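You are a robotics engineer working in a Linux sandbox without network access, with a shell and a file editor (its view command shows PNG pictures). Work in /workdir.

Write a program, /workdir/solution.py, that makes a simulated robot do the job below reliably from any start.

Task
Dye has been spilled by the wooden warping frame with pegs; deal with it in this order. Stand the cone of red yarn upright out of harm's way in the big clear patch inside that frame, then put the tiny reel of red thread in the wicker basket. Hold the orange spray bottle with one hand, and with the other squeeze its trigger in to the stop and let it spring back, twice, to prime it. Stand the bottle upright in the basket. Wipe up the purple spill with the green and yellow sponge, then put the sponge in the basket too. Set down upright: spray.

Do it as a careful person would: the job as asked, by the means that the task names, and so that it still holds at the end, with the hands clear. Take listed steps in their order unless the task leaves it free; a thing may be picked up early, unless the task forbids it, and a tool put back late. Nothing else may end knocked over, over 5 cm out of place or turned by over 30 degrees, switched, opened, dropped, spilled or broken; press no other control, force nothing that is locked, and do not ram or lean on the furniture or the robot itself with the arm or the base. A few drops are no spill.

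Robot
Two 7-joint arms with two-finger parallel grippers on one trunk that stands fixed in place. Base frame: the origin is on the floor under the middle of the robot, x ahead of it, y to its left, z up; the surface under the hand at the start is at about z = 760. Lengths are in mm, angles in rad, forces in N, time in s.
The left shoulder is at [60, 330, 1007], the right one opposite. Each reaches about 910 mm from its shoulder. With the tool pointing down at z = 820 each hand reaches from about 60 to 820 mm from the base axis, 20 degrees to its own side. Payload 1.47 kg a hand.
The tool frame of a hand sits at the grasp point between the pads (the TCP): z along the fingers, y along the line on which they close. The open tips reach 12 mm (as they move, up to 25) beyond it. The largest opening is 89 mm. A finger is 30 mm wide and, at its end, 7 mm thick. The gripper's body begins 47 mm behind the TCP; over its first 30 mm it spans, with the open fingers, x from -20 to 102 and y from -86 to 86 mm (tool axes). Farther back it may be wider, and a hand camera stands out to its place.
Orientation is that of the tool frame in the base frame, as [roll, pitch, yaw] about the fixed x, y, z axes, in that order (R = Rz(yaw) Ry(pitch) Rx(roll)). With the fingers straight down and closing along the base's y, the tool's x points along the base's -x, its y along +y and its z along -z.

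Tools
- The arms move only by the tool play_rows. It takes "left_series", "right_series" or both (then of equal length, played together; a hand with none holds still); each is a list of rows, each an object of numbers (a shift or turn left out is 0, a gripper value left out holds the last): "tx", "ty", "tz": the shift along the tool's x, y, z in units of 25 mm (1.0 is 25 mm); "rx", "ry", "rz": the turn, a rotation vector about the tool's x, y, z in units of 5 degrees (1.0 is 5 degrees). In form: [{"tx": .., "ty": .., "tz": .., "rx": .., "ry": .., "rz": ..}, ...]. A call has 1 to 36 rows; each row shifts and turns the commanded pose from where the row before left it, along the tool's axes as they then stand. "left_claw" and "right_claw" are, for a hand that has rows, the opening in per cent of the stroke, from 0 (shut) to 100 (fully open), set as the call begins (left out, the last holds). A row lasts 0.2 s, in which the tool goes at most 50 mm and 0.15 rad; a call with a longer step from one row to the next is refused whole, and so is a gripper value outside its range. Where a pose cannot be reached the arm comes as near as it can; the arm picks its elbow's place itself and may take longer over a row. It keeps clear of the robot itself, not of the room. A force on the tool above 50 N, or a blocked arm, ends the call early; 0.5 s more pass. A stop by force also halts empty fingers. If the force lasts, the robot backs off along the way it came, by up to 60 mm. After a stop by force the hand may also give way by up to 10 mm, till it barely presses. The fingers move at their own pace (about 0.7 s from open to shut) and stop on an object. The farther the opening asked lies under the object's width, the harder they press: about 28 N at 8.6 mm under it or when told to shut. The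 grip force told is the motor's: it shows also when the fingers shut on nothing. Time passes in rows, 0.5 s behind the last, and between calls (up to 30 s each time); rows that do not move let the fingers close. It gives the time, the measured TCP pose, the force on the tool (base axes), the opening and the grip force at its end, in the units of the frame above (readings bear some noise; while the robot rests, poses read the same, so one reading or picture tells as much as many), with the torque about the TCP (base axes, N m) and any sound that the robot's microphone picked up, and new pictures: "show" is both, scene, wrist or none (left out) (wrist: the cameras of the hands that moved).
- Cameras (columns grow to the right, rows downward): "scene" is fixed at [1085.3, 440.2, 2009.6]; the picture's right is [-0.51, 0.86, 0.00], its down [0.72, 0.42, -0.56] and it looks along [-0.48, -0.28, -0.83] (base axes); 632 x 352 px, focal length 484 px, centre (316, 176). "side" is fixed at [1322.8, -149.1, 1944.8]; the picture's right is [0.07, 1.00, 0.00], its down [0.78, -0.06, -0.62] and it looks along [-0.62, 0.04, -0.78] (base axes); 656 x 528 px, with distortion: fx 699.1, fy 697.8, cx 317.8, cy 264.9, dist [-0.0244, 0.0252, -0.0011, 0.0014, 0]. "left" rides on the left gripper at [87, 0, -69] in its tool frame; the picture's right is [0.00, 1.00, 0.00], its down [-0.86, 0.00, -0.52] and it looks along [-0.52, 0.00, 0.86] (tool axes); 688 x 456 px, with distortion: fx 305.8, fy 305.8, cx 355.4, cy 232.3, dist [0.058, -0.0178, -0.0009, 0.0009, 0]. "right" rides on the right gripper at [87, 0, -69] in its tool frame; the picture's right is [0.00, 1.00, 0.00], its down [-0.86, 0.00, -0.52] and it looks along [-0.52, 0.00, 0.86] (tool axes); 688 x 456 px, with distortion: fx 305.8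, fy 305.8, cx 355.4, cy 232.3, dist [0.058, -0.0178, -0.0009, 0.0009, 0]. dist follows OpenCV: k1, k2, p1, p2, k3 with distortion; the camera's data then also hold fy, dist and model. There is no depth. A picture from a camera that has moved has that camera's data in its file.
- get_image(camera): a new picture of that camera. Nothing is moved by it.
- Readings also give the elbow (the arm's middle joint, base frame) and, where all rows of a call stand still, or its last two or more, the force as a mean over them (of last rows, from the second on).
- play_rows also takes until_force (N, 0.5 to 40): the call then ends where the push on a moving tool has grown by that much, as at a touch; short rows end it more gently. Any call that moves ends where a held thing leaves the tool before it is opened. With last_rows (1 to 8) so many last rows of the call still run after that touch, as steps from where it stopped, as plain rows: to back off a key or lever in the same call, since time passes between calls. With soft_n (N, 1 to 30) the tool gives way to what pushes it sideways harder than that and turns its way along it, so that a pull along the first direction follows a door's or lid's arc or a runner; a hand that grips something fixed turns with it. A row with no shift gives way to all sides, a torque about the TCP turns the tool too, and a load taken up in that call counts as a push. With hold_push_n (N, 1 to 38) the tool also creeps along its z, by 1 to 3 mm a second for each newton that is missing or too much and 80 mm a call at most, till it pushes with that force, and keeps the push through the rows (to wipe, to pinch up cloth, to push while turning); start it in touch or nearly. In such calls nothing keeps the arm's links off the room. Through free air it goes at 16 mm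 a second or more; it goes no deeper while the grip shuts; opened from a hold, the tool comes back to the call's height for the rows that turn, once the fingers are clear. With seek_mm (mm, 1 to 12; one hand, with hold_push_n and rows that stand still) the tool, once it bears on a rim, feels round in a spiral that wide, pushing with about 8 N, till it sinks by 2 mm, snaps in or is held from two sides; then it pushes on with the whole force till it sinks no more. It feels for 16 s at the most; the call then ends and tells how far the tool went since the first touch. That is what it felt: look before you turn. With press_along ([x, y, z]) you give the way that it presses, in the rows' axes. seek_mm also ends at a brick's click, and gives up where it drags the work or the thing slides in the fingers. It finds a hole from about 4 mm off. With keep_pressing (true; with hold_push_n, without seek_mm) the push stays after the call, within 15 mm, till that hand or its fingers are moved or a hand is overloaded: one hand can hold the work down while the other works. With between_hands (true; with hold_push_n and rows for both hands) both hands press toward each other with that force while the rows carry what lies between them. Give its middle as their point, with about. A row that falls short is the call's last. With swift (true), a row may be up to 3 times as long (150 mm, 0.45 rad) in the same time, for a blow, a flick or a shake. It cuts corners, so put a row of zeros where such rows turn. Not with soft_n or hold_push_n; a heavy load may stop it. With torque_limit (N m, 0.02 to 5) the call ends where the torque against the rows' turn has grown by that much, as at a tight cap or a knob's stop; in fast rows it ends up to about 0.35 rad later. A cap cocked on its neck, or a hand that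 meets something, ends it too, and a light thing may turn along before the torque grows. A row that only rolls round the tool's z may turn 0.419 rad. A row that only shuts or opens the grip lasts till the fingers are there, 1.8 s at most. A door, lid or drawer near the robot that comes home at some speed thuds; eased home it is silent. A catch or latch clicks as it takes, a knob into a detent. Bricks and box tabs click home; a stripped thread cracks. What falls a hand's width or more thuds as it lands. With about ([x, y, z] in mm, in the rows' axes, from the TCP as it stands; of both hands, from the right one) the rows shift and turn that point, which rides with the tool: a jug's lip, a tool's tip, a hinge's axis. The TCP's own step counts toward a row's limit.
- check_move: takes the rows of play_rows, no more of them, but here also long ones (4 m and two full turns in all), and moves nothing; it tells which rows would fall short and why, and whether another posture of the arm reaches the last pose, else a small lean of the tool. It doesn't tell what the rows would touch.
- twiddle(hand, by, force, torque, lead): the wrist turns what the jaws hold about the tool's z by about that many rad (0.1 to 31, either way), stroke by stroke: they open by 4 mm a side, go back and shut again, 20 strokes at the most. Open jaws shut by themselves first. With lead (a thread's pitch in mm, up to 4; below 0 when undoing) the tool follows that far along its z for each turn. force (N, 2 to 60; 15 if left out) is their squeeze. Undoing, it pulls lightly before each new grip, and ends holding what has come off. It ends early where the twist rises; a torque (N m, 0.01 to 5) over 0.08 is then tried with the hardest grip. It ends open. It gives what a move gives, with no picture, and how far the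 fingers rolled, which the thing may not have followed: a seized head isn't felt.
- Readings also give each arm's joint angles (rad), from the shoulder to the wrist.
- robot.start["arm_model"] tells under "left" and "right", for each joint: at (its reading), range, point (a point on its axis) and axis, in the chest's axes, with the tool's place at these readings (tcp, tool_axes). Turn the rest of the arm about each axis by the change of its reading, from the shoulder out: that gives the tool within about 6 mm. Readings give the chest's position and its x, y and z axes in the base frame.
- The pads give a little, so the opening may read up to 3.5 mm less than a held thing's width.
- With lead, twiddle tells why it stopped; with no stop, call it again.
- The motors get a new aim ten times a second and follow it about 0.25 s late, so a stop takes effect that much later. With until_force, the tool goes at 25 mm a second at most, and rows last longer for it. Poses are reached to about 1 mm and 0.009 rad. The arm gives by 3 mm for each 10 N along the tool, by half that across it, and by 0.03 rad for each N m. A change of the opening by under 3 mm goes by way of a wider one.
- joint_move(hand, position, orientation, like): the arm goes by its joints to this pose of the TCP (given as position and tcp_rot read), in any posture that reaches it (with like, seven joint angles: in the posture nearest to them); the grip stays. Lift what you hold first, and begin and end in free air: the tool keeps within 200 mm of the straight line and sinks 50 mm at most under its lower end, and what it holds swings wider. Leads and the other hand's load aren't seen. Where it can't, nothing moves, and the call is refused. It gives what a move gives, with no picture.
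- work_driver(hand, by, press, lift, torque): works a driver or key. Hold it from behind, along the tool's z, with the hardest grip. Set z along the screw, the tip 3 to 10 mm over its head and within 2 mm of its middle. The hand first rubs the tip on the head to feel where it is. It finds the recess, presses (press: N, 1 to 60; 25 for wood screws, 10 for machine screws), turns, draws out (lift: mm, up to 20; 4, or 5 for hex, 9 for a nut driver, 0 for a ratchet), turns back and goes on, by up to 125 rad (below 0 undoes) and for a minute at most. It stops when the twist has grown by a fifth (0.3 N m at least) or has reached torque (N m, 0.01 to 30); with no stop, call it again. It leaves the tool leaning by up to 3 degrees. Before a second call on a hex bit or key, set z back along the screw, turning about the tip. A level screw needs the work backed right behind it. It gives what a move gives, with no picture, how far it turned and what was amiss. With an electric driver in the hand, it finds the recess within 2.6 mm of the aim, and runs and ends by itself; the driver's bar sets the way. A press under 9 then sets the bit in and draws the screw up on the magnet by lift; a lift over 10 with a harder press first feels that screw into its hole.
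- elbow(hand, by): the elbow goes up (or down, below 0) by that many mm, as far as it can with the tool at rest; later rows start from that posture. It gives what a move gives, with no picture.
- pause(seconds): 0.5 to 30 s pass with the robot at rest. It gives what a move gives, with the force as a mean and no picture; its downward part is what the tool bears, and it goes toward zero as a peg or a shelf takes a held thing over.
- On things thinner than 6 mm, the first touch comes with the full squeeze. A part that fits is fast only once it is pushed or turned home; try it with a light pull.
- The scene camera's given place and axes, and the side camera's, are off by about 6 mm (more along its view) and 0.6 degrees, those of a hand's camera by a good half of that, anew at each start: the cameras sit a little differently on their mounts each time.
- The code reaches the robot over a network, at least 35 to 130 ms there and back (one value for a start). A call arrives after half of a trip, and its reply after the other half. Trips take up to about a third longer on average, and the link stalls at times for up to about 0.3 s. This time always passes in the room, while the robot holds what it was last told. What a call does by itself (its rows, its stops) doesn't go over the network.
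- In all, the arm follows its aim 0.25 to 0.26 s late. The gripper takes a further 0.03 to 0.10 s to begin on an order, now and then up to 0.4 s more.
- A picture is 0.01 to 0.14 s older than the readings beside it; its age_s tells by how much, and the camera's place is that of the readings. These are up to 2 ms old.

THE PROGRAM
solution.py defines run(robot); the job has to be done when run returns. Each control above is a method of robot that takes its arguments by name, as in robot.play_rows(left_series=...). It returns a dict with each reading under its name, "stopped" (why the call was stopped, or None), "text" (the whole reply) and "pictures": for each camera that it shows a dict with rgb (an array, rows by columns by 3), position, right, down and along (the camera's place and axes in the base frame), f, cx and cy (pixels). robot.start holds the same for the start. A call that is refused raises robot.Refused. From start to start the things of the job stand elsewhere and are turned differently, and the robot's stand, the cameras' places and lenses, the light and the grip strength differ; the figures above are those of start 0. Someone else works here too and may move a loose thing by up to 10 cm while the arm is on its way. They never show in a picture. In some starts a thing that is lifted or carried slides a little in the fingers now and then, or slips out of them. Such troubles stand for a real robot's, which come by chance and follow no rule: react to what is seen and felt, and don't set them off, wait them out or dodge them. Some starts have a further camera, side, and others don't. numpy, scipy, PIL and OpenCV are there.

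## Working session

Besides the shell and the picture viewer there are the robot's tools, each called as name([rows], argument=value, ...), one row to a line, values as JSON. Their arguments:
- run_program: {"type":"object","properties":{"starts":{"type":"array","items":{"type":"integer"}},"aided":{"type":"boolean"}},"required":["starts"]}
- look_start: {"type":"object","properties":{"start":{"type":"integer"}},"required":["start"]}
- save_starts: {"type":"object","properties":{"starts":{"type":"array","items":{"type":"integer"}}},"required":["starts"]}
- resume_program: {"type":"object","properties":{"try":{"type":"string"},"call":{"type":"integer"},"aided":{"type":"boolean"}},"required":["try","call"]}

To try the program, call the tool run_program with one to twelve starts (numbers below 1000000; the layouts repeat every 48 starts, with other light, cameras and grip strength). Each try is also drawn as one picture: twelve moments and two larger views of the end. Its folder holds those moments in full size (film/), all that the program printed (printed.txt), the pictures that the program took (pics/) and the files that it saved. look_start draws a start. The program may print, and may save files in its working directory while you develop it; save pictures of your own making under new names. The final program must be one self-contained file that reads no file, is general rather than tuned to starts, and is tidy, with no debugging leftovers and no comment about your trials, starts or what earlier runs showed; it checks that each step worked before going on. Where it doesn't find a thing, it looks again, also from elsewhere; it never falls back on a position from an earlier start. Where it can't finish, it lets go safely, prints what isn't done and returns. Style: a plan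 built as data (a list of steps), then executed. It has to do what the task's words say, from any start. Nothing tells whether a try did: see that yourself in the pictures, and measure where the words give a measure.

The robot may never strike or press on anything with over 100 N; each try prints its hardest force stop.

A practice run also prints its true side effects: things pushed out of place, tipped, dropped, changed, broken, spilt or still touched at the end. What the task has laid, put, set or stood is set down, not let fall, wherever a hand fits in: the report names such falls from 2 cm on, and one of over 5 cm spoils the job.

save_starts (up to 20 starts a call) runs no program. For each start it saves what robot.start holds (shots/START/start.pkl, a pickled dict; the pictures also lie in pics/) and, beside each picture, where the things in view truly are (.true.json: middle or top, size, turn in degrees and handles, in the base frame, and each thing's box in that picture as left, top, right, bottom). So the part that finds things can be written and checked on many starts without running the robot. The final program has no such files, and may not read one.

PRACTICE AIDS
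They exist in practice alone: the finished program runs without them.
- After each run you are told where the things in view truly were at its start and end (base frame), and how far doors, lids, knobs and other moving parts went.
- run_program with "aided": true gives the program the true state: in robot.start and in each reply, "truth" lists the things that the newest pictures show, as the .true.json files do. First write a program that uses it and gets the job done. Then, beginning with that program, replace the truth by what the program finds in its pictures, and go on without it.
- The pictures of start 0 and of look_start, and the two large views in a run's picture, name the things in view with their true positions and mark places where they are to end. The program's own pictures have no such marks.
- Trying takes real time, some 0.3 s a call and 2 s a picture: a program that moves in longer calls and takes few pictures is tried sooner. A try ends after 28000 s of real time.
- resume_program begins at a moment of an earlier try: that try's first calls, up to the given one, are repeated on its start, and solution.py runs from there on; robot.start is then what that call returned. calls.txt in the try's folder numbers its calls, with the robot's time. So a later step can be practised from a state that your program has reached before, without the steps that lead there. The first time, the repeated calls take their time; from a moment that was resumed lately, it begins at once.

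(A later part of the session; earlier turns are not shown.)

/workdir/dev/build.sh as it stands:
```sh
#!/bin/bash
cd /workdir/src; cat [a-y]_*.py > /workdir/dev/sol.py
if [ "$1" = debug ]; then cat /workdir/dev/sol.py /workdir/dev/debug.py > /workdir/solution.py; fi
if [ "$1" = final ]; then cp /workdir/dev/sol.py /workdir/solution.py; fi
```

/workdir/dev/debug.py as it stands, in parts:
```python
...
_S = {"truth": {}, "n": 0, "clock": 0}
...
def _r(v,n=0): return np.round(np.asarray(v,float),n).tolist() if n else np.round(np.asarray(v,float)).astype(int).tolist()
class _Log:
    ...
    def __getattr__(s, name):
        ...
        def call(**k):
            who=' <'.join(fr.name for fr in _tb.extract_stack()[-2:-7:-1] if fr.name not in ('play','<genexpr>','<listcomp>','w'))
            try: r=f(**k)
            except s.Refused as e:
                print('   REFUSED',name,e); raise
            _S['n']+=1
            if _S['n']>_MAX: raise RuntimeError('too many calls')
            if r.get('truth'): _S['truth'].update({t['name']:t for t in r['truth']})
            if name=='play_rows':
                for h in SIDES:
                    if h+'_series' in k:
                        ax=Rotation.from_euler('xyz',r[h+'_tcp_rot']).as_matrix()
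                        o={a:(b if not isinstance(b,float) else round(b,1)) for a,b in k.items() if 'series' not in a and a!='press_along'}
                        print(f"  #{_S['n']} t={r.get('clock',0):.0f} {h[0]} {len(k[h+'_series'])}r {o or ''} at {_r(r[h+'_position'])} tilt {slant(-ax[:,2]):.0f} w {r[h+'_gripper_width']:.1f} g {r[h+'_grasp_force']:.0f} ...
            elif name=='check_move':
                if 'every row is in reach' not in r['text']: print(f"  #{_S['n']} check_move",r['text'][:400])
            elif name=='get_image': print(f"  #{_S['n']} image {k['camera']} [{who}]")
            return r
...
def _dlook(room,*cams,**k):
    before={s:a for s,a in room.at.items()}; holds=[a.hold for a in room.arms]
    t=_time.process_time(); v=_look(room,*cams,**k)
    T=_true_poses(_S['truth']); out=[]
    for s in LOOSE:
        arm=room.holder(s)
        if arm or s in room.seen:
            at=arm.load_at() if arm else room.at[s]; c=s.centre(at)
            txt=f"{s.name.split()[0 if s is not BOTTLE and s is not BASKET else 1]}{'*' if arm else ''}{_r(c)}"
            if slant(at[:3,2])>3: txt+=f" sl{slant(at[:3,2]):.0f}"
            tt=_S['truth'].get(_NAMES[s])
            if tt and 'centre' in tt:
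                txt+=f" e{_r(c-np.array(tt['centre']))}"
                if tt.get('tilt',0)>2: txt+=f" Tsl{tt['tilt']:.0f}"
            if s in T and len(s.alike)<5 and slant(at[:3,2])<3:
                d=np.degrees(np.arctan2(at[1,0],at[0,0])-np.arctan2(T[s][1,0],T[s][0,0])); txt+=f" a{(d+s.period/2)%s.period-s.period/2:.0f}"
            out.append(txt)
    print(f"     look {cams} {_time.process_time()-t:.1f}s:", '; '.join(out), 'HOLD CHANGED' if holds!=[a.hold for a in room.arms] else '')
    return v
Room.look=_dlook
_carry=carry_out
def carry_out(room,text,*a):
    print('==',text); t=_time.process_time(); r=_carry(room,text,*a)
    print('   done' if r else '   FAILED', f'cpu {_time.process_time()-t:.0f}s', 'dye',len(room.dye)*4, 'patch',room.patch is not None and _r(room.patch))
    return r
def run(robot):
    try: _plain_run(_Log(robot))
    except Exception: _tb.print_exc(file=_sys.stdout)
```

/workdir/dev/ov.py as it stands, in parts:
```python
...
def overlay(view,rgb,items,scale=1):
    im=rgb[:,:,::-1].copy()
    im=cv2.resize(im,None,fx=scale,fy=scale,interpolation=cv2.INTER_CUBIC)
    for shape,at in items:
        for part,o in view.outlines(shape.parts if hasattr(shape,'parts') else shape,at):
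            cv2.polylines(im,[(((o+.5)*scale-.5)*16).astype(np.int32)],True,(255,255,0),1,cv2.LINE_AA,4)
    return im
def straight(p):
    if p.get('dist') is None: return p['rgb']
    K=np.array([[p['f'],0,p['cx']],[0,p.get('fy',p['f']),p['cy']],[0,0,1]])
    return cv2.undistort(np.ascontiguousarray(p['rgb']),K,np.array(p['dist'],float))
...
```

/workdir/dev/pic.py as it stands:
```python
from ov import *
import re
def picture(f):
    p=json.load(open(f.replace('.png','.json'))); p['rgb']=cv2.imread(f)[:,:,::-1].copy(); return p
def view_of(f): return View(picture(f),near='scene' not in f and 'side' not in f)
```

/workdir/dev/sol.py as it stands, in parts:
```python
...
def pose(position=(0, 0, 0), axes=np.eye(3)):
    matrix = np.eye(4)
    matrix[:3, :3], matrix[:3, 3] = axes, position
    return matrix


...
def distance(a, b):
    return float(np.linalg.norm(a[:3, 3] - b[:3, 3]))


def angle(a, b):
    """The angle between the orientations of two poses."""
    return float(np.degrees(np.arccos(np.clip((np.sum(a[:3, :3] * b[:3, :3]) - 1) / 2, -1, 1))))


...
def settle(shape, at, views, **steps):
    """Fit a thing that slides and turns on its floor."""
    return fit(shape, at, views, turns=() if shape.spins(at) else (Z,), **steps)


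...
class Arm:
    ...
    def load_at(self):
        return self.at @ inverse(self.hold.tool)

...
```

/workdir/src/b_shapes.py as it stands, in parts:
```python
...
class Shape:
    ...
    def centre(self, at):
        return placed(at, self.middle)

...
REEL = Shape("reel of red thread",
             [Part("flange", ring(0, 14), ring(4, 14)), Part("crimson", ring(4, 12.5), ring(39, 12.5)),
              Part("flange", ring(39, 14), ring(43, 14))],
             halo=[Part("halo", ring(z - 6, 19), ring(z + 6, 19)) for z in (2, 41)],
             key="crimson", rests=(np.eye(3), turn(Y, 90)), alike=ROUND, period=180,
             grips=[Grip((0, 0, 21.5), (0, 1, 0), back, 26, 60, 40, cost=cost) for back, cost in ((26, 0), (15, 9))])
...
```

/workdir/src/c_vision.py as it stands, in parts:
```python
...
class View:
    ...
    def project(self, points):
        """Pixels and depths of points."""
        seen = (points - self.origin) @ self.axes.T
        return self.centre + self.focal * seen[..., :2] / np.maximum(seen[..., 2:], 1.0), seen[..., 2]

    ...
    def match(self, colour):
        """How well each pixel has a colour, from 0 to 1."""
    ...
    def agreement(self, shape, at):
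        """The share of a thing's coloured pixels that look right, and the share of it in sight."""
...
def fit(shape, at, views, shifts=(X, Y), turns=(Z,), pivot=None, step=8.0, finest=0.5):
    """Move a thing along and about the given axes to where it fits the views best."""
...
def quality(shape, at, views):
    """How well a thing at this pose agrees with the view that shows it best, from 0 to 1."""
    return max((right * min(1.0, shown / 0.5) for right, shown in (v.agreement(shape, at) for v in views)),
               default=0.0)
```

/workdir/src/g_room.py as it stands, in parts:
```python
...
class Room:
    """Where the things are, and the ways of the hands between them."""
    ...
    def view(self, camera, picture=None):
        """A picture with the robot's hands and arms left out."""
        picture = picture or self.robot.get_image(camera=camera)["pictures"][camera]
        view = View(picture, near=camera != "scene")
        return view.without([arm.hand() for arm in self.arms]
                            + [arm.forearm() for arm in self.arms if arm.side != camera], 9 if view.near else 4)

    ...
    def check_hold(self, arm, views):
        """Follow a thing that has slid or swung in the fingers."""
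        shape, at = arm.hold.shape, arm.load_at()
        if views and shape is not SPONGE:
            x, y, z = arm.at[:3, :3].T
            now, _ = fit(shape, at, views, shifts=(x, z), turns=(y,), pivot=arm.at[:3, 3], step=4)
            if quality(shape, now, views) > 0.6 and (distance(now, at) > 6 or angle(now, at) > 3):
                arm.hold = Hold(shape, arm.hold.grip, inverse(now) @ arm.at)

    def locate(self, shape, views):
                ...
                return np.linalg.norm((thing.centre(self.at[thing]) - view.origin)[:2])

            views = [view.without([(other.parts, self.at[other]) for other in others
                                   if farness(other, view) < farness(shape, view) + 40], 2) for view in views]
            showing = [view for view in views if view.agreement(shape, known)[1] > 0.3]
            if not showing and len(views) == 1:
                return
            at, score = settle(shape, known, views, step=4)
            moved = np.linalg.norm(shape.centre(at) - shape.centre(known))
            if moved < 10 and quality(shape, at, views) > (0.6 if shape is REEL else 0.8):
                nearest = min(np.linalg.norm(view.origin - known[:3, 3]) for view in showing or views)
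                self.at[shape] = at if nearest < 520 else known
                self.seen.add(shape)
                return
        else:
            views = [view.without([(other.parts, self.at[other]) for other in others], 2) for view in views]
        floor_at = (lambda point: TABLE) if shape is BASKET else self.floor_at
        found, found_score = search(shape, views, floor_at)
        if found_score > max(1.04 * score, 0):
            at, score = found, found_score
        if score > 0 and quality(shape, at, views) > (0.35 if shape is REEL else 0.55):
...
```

View /workdir/dev/s1.png

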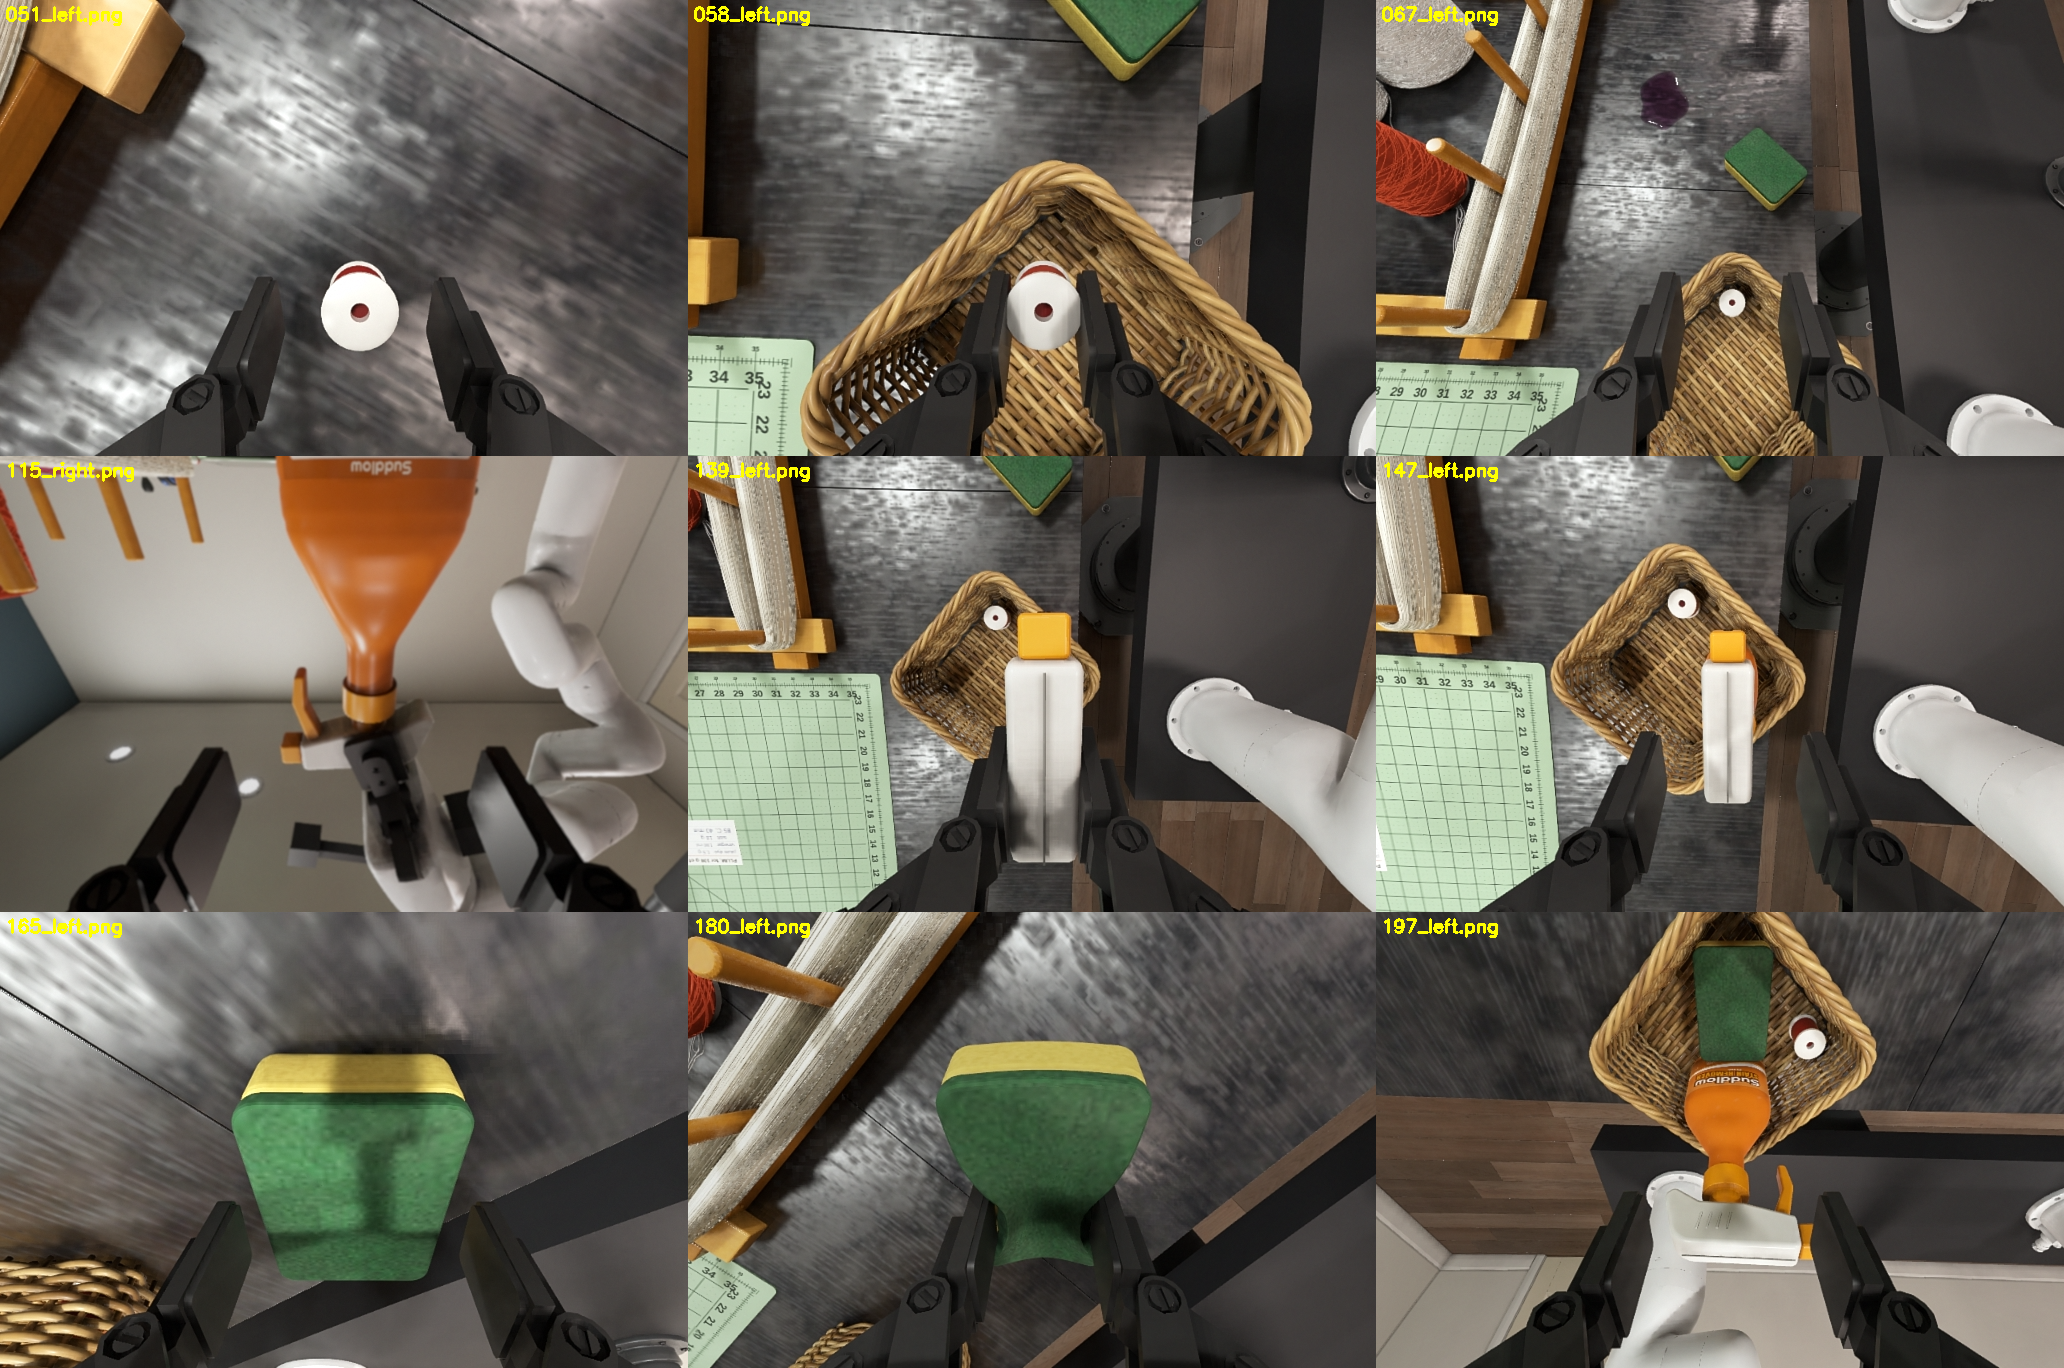

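```bash
cd /workdir/dev; python3 - <<'E'
from pic import *
T=pose((454,-265,760)); ims=[]
for f,T in [('011_start0/pics/051_left',T),('011_start0/pics/049_left',T),('010_start0/pics/013_left',T),('010_start0/pics/016_left',T),('011_start0/pics/197_left',pose((365,185,768)))]:
    f='../runs/'+f+'.png'; p=picture(f); v=view_of(f); at,sc=settle(REEL,T,[v],step=4)
    print((at-T)[:3,3],sc,v.agreement(REEL,at))
    px=v.project(REEL.centre(at))[0].astype(int); k=4
    im=overlay(v,straight(p),[(REEL,at)],k); im=cv2.copyMakeBorder(im,300,300,300,300,0)
    a=im[px[1]*k+60:px[1]*k+540,px[0]*k+100:px[0]*k+500]
    m=np.dstack([v.match('flange'),v.match('flange')*0,v.match('crimson')])*255
    m=cv2.copyMakeBorder(cv2.resize(m.astype(np.uint8),None,fx=k,fy=k),300,300,300,300,0)[px[1]*k+60:px[1]*k+540,px[0]*k+100:px[0]*k+500]
    ims.append(np.vstack([a,m]))
cv2.imwrite('s1.png',np.hstack(ims))
E
```

```text
[0.5 0.  0. ] 2123.7275314331055 (0.8264156131022757, 1.0)
[0.5 0.  0. ] 1107.3061217069626 (0.8780313764420231, 1.0)
[1.5 0.5 0. ] 419.42616271972656 (0.610272383256392, 1.0)
[0.5 1.5 0. ] 583.4551544189453 (0.5628321371104336, 0.6666666666666666)
[-2.5 -1.   0. ] 169.01045072078705 (0.6117367792321018, 1.0)
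```

View /workdir/dev/s1.png

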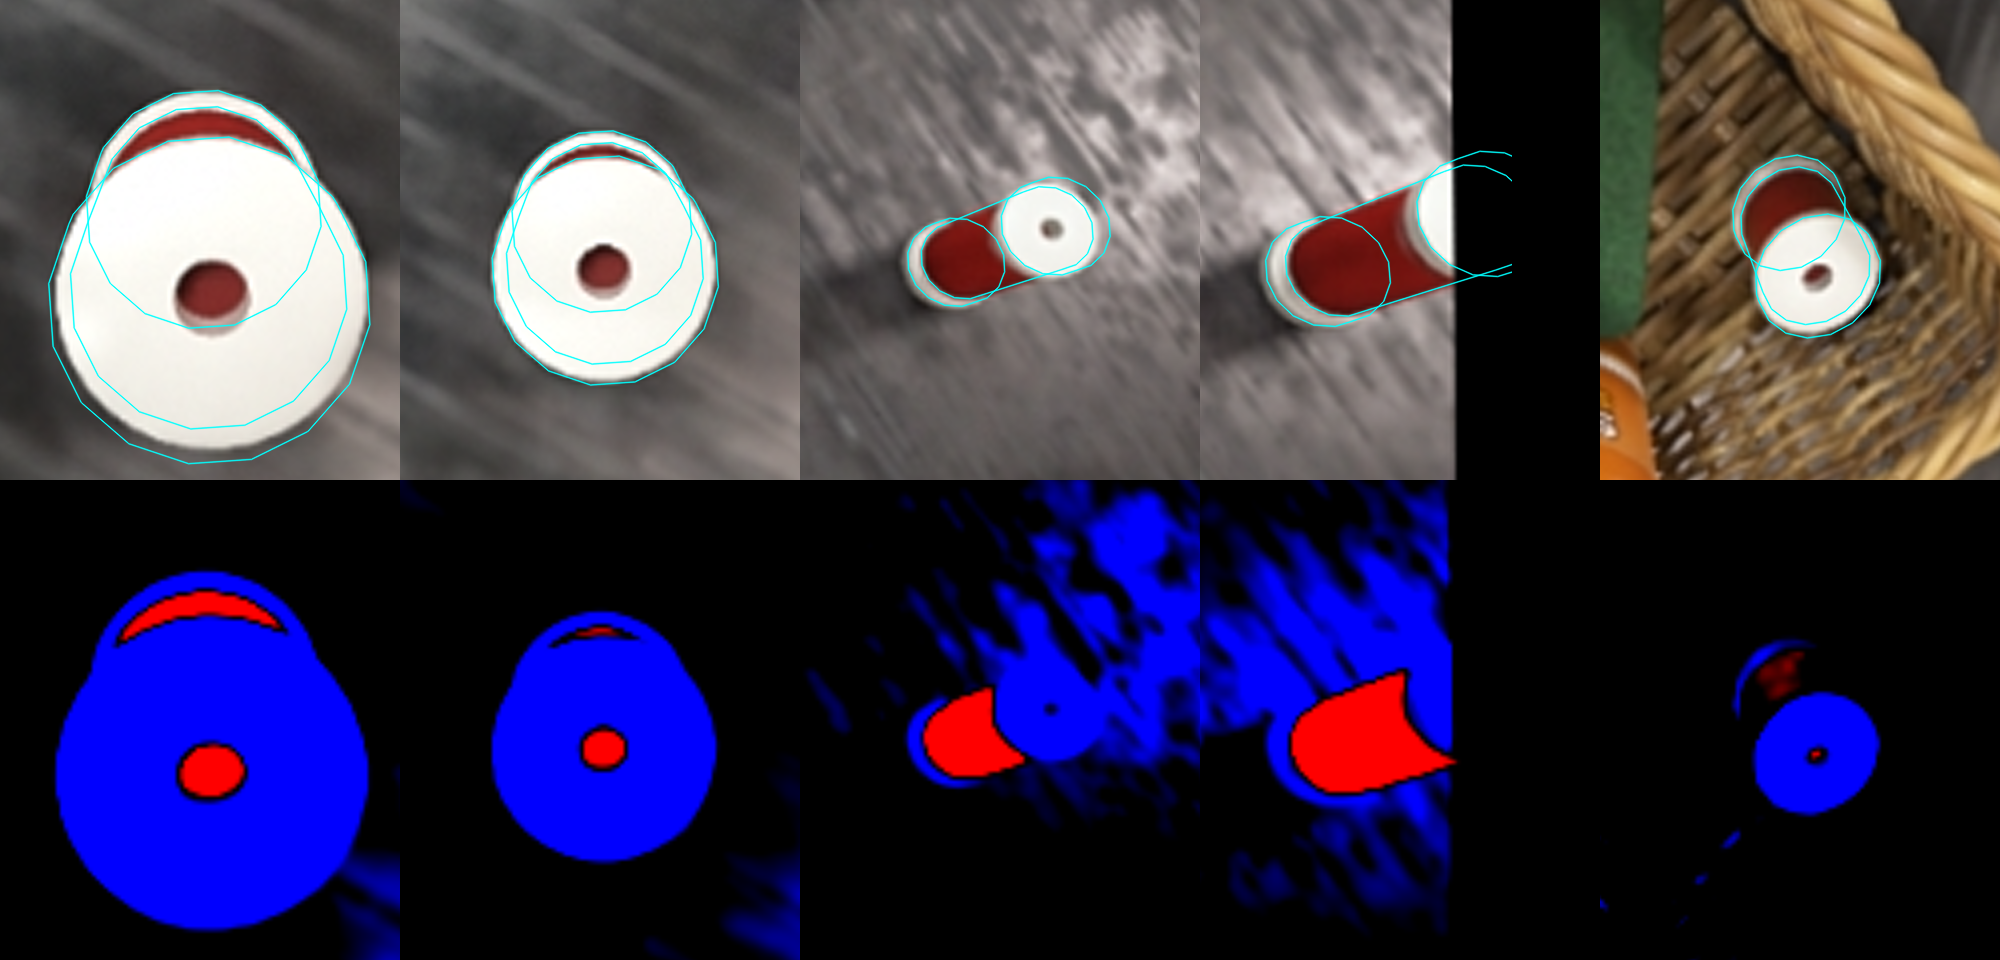

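```bash
cd /workdir; python3 - <<'E'
p='src/g_room.py'; s=open(p).read()
s=s.replace('''            now, _ = fit(shape, at, views, shifts=(x, z), turns=(y,), pivot=arm.at[:3, 3], step=4)
            if quality(shape, now, views) > 0.6 and (distance(now, at) > 6 or angle(now, at) > 3):
''','''            now, score = fit(shape, at, views, shifts=(x, z), turns=(y,), pivot=arm.at[:3, 3], step=4)
            if quality(shape, now, views) > 0.6 and views[0].score(shape, at) < 0.8 * score:
''')
s=s.replace('''            moved = np.linalg.norm(shape.centre(at) - shape.centre(known))
            if moved < 10 and quality(shape, at, views) > (0.6 if shape is REEL else 0.8):
                nearest = min(np.linalg.norm(view.origin - known[:3, 3]) for view in showing or views)
                self.at[shape] = at if nearest < 520 else known
''','''            moved = np.linalg.norm(shape.centre(at) - shape.centre(known))
            nearest = min(np.linalg.norm(view.origin - known[:3, 3]) for view in showing or views)
            if moved < np.clip(nearest / 30, 10, 25) and quality(shape, at, views) > (0.5 if shape is REEL else 0.8):
                self.at[shape] = at if nearest < 480 else known
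''')
open(p,'w').write(s)
p='dev/debug.py'; s=open(p).read()
s=s.replace("F {_r(r[h+'_contact_force'],1)} [{who}]\"","F {_r(r[h+'_contact_force'],1)} el {_r(r[h+'_elbow'])} [{who}]\"")
s=s.replace("'HOLD CHANGED' if holds!=[a.hold for a in room.arms] else '')","'HOLD CHANGED' if holds!=[a.hold for a in room.arms] else '', _S.pop('gain',''))")
s=s.replace("Room.look=_dlook\n","""Room.look=_dlook
_ch=Room.check_hold
def _dch(room,arm,views):
    if views:
        shape,at=arm.hold.shape,arm.load_at(); x,y,z=arm.at[:3,:3].T
        now,score=fit(shape,at,views,shifts=(x,z),turns=(y,),pivot=arm.at[:3,3],step=4)
        _S['gain']=f"(refit {views[0].score(shape,at):.0f}->{score:.0f} q{quality(shape,at,views):.2f}->{quality(shape,now,views):.2f} d{_r(shape.centre(now)-shape.centre(at))} a{angle(now,at):.0f})"
    _ch(room,arm,views)
Room.check_hold=_dch
""")
s=s.replace("('STOP '+str(r['stopped']))","('STOP '+str(r['stopped'])[:110].replace('the force on the tool changed by as much as was asked; the commanded pose now lies on the row','touch'))")
s=s.replace("for fr in _tb.extract_stack()[-2:-7:-1]","for fr in _tb.extract_stack()[-2:-6:-1]")
open(p,'w').write(s)
E
dev/build.sh debug
```

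```text
(no output)
```

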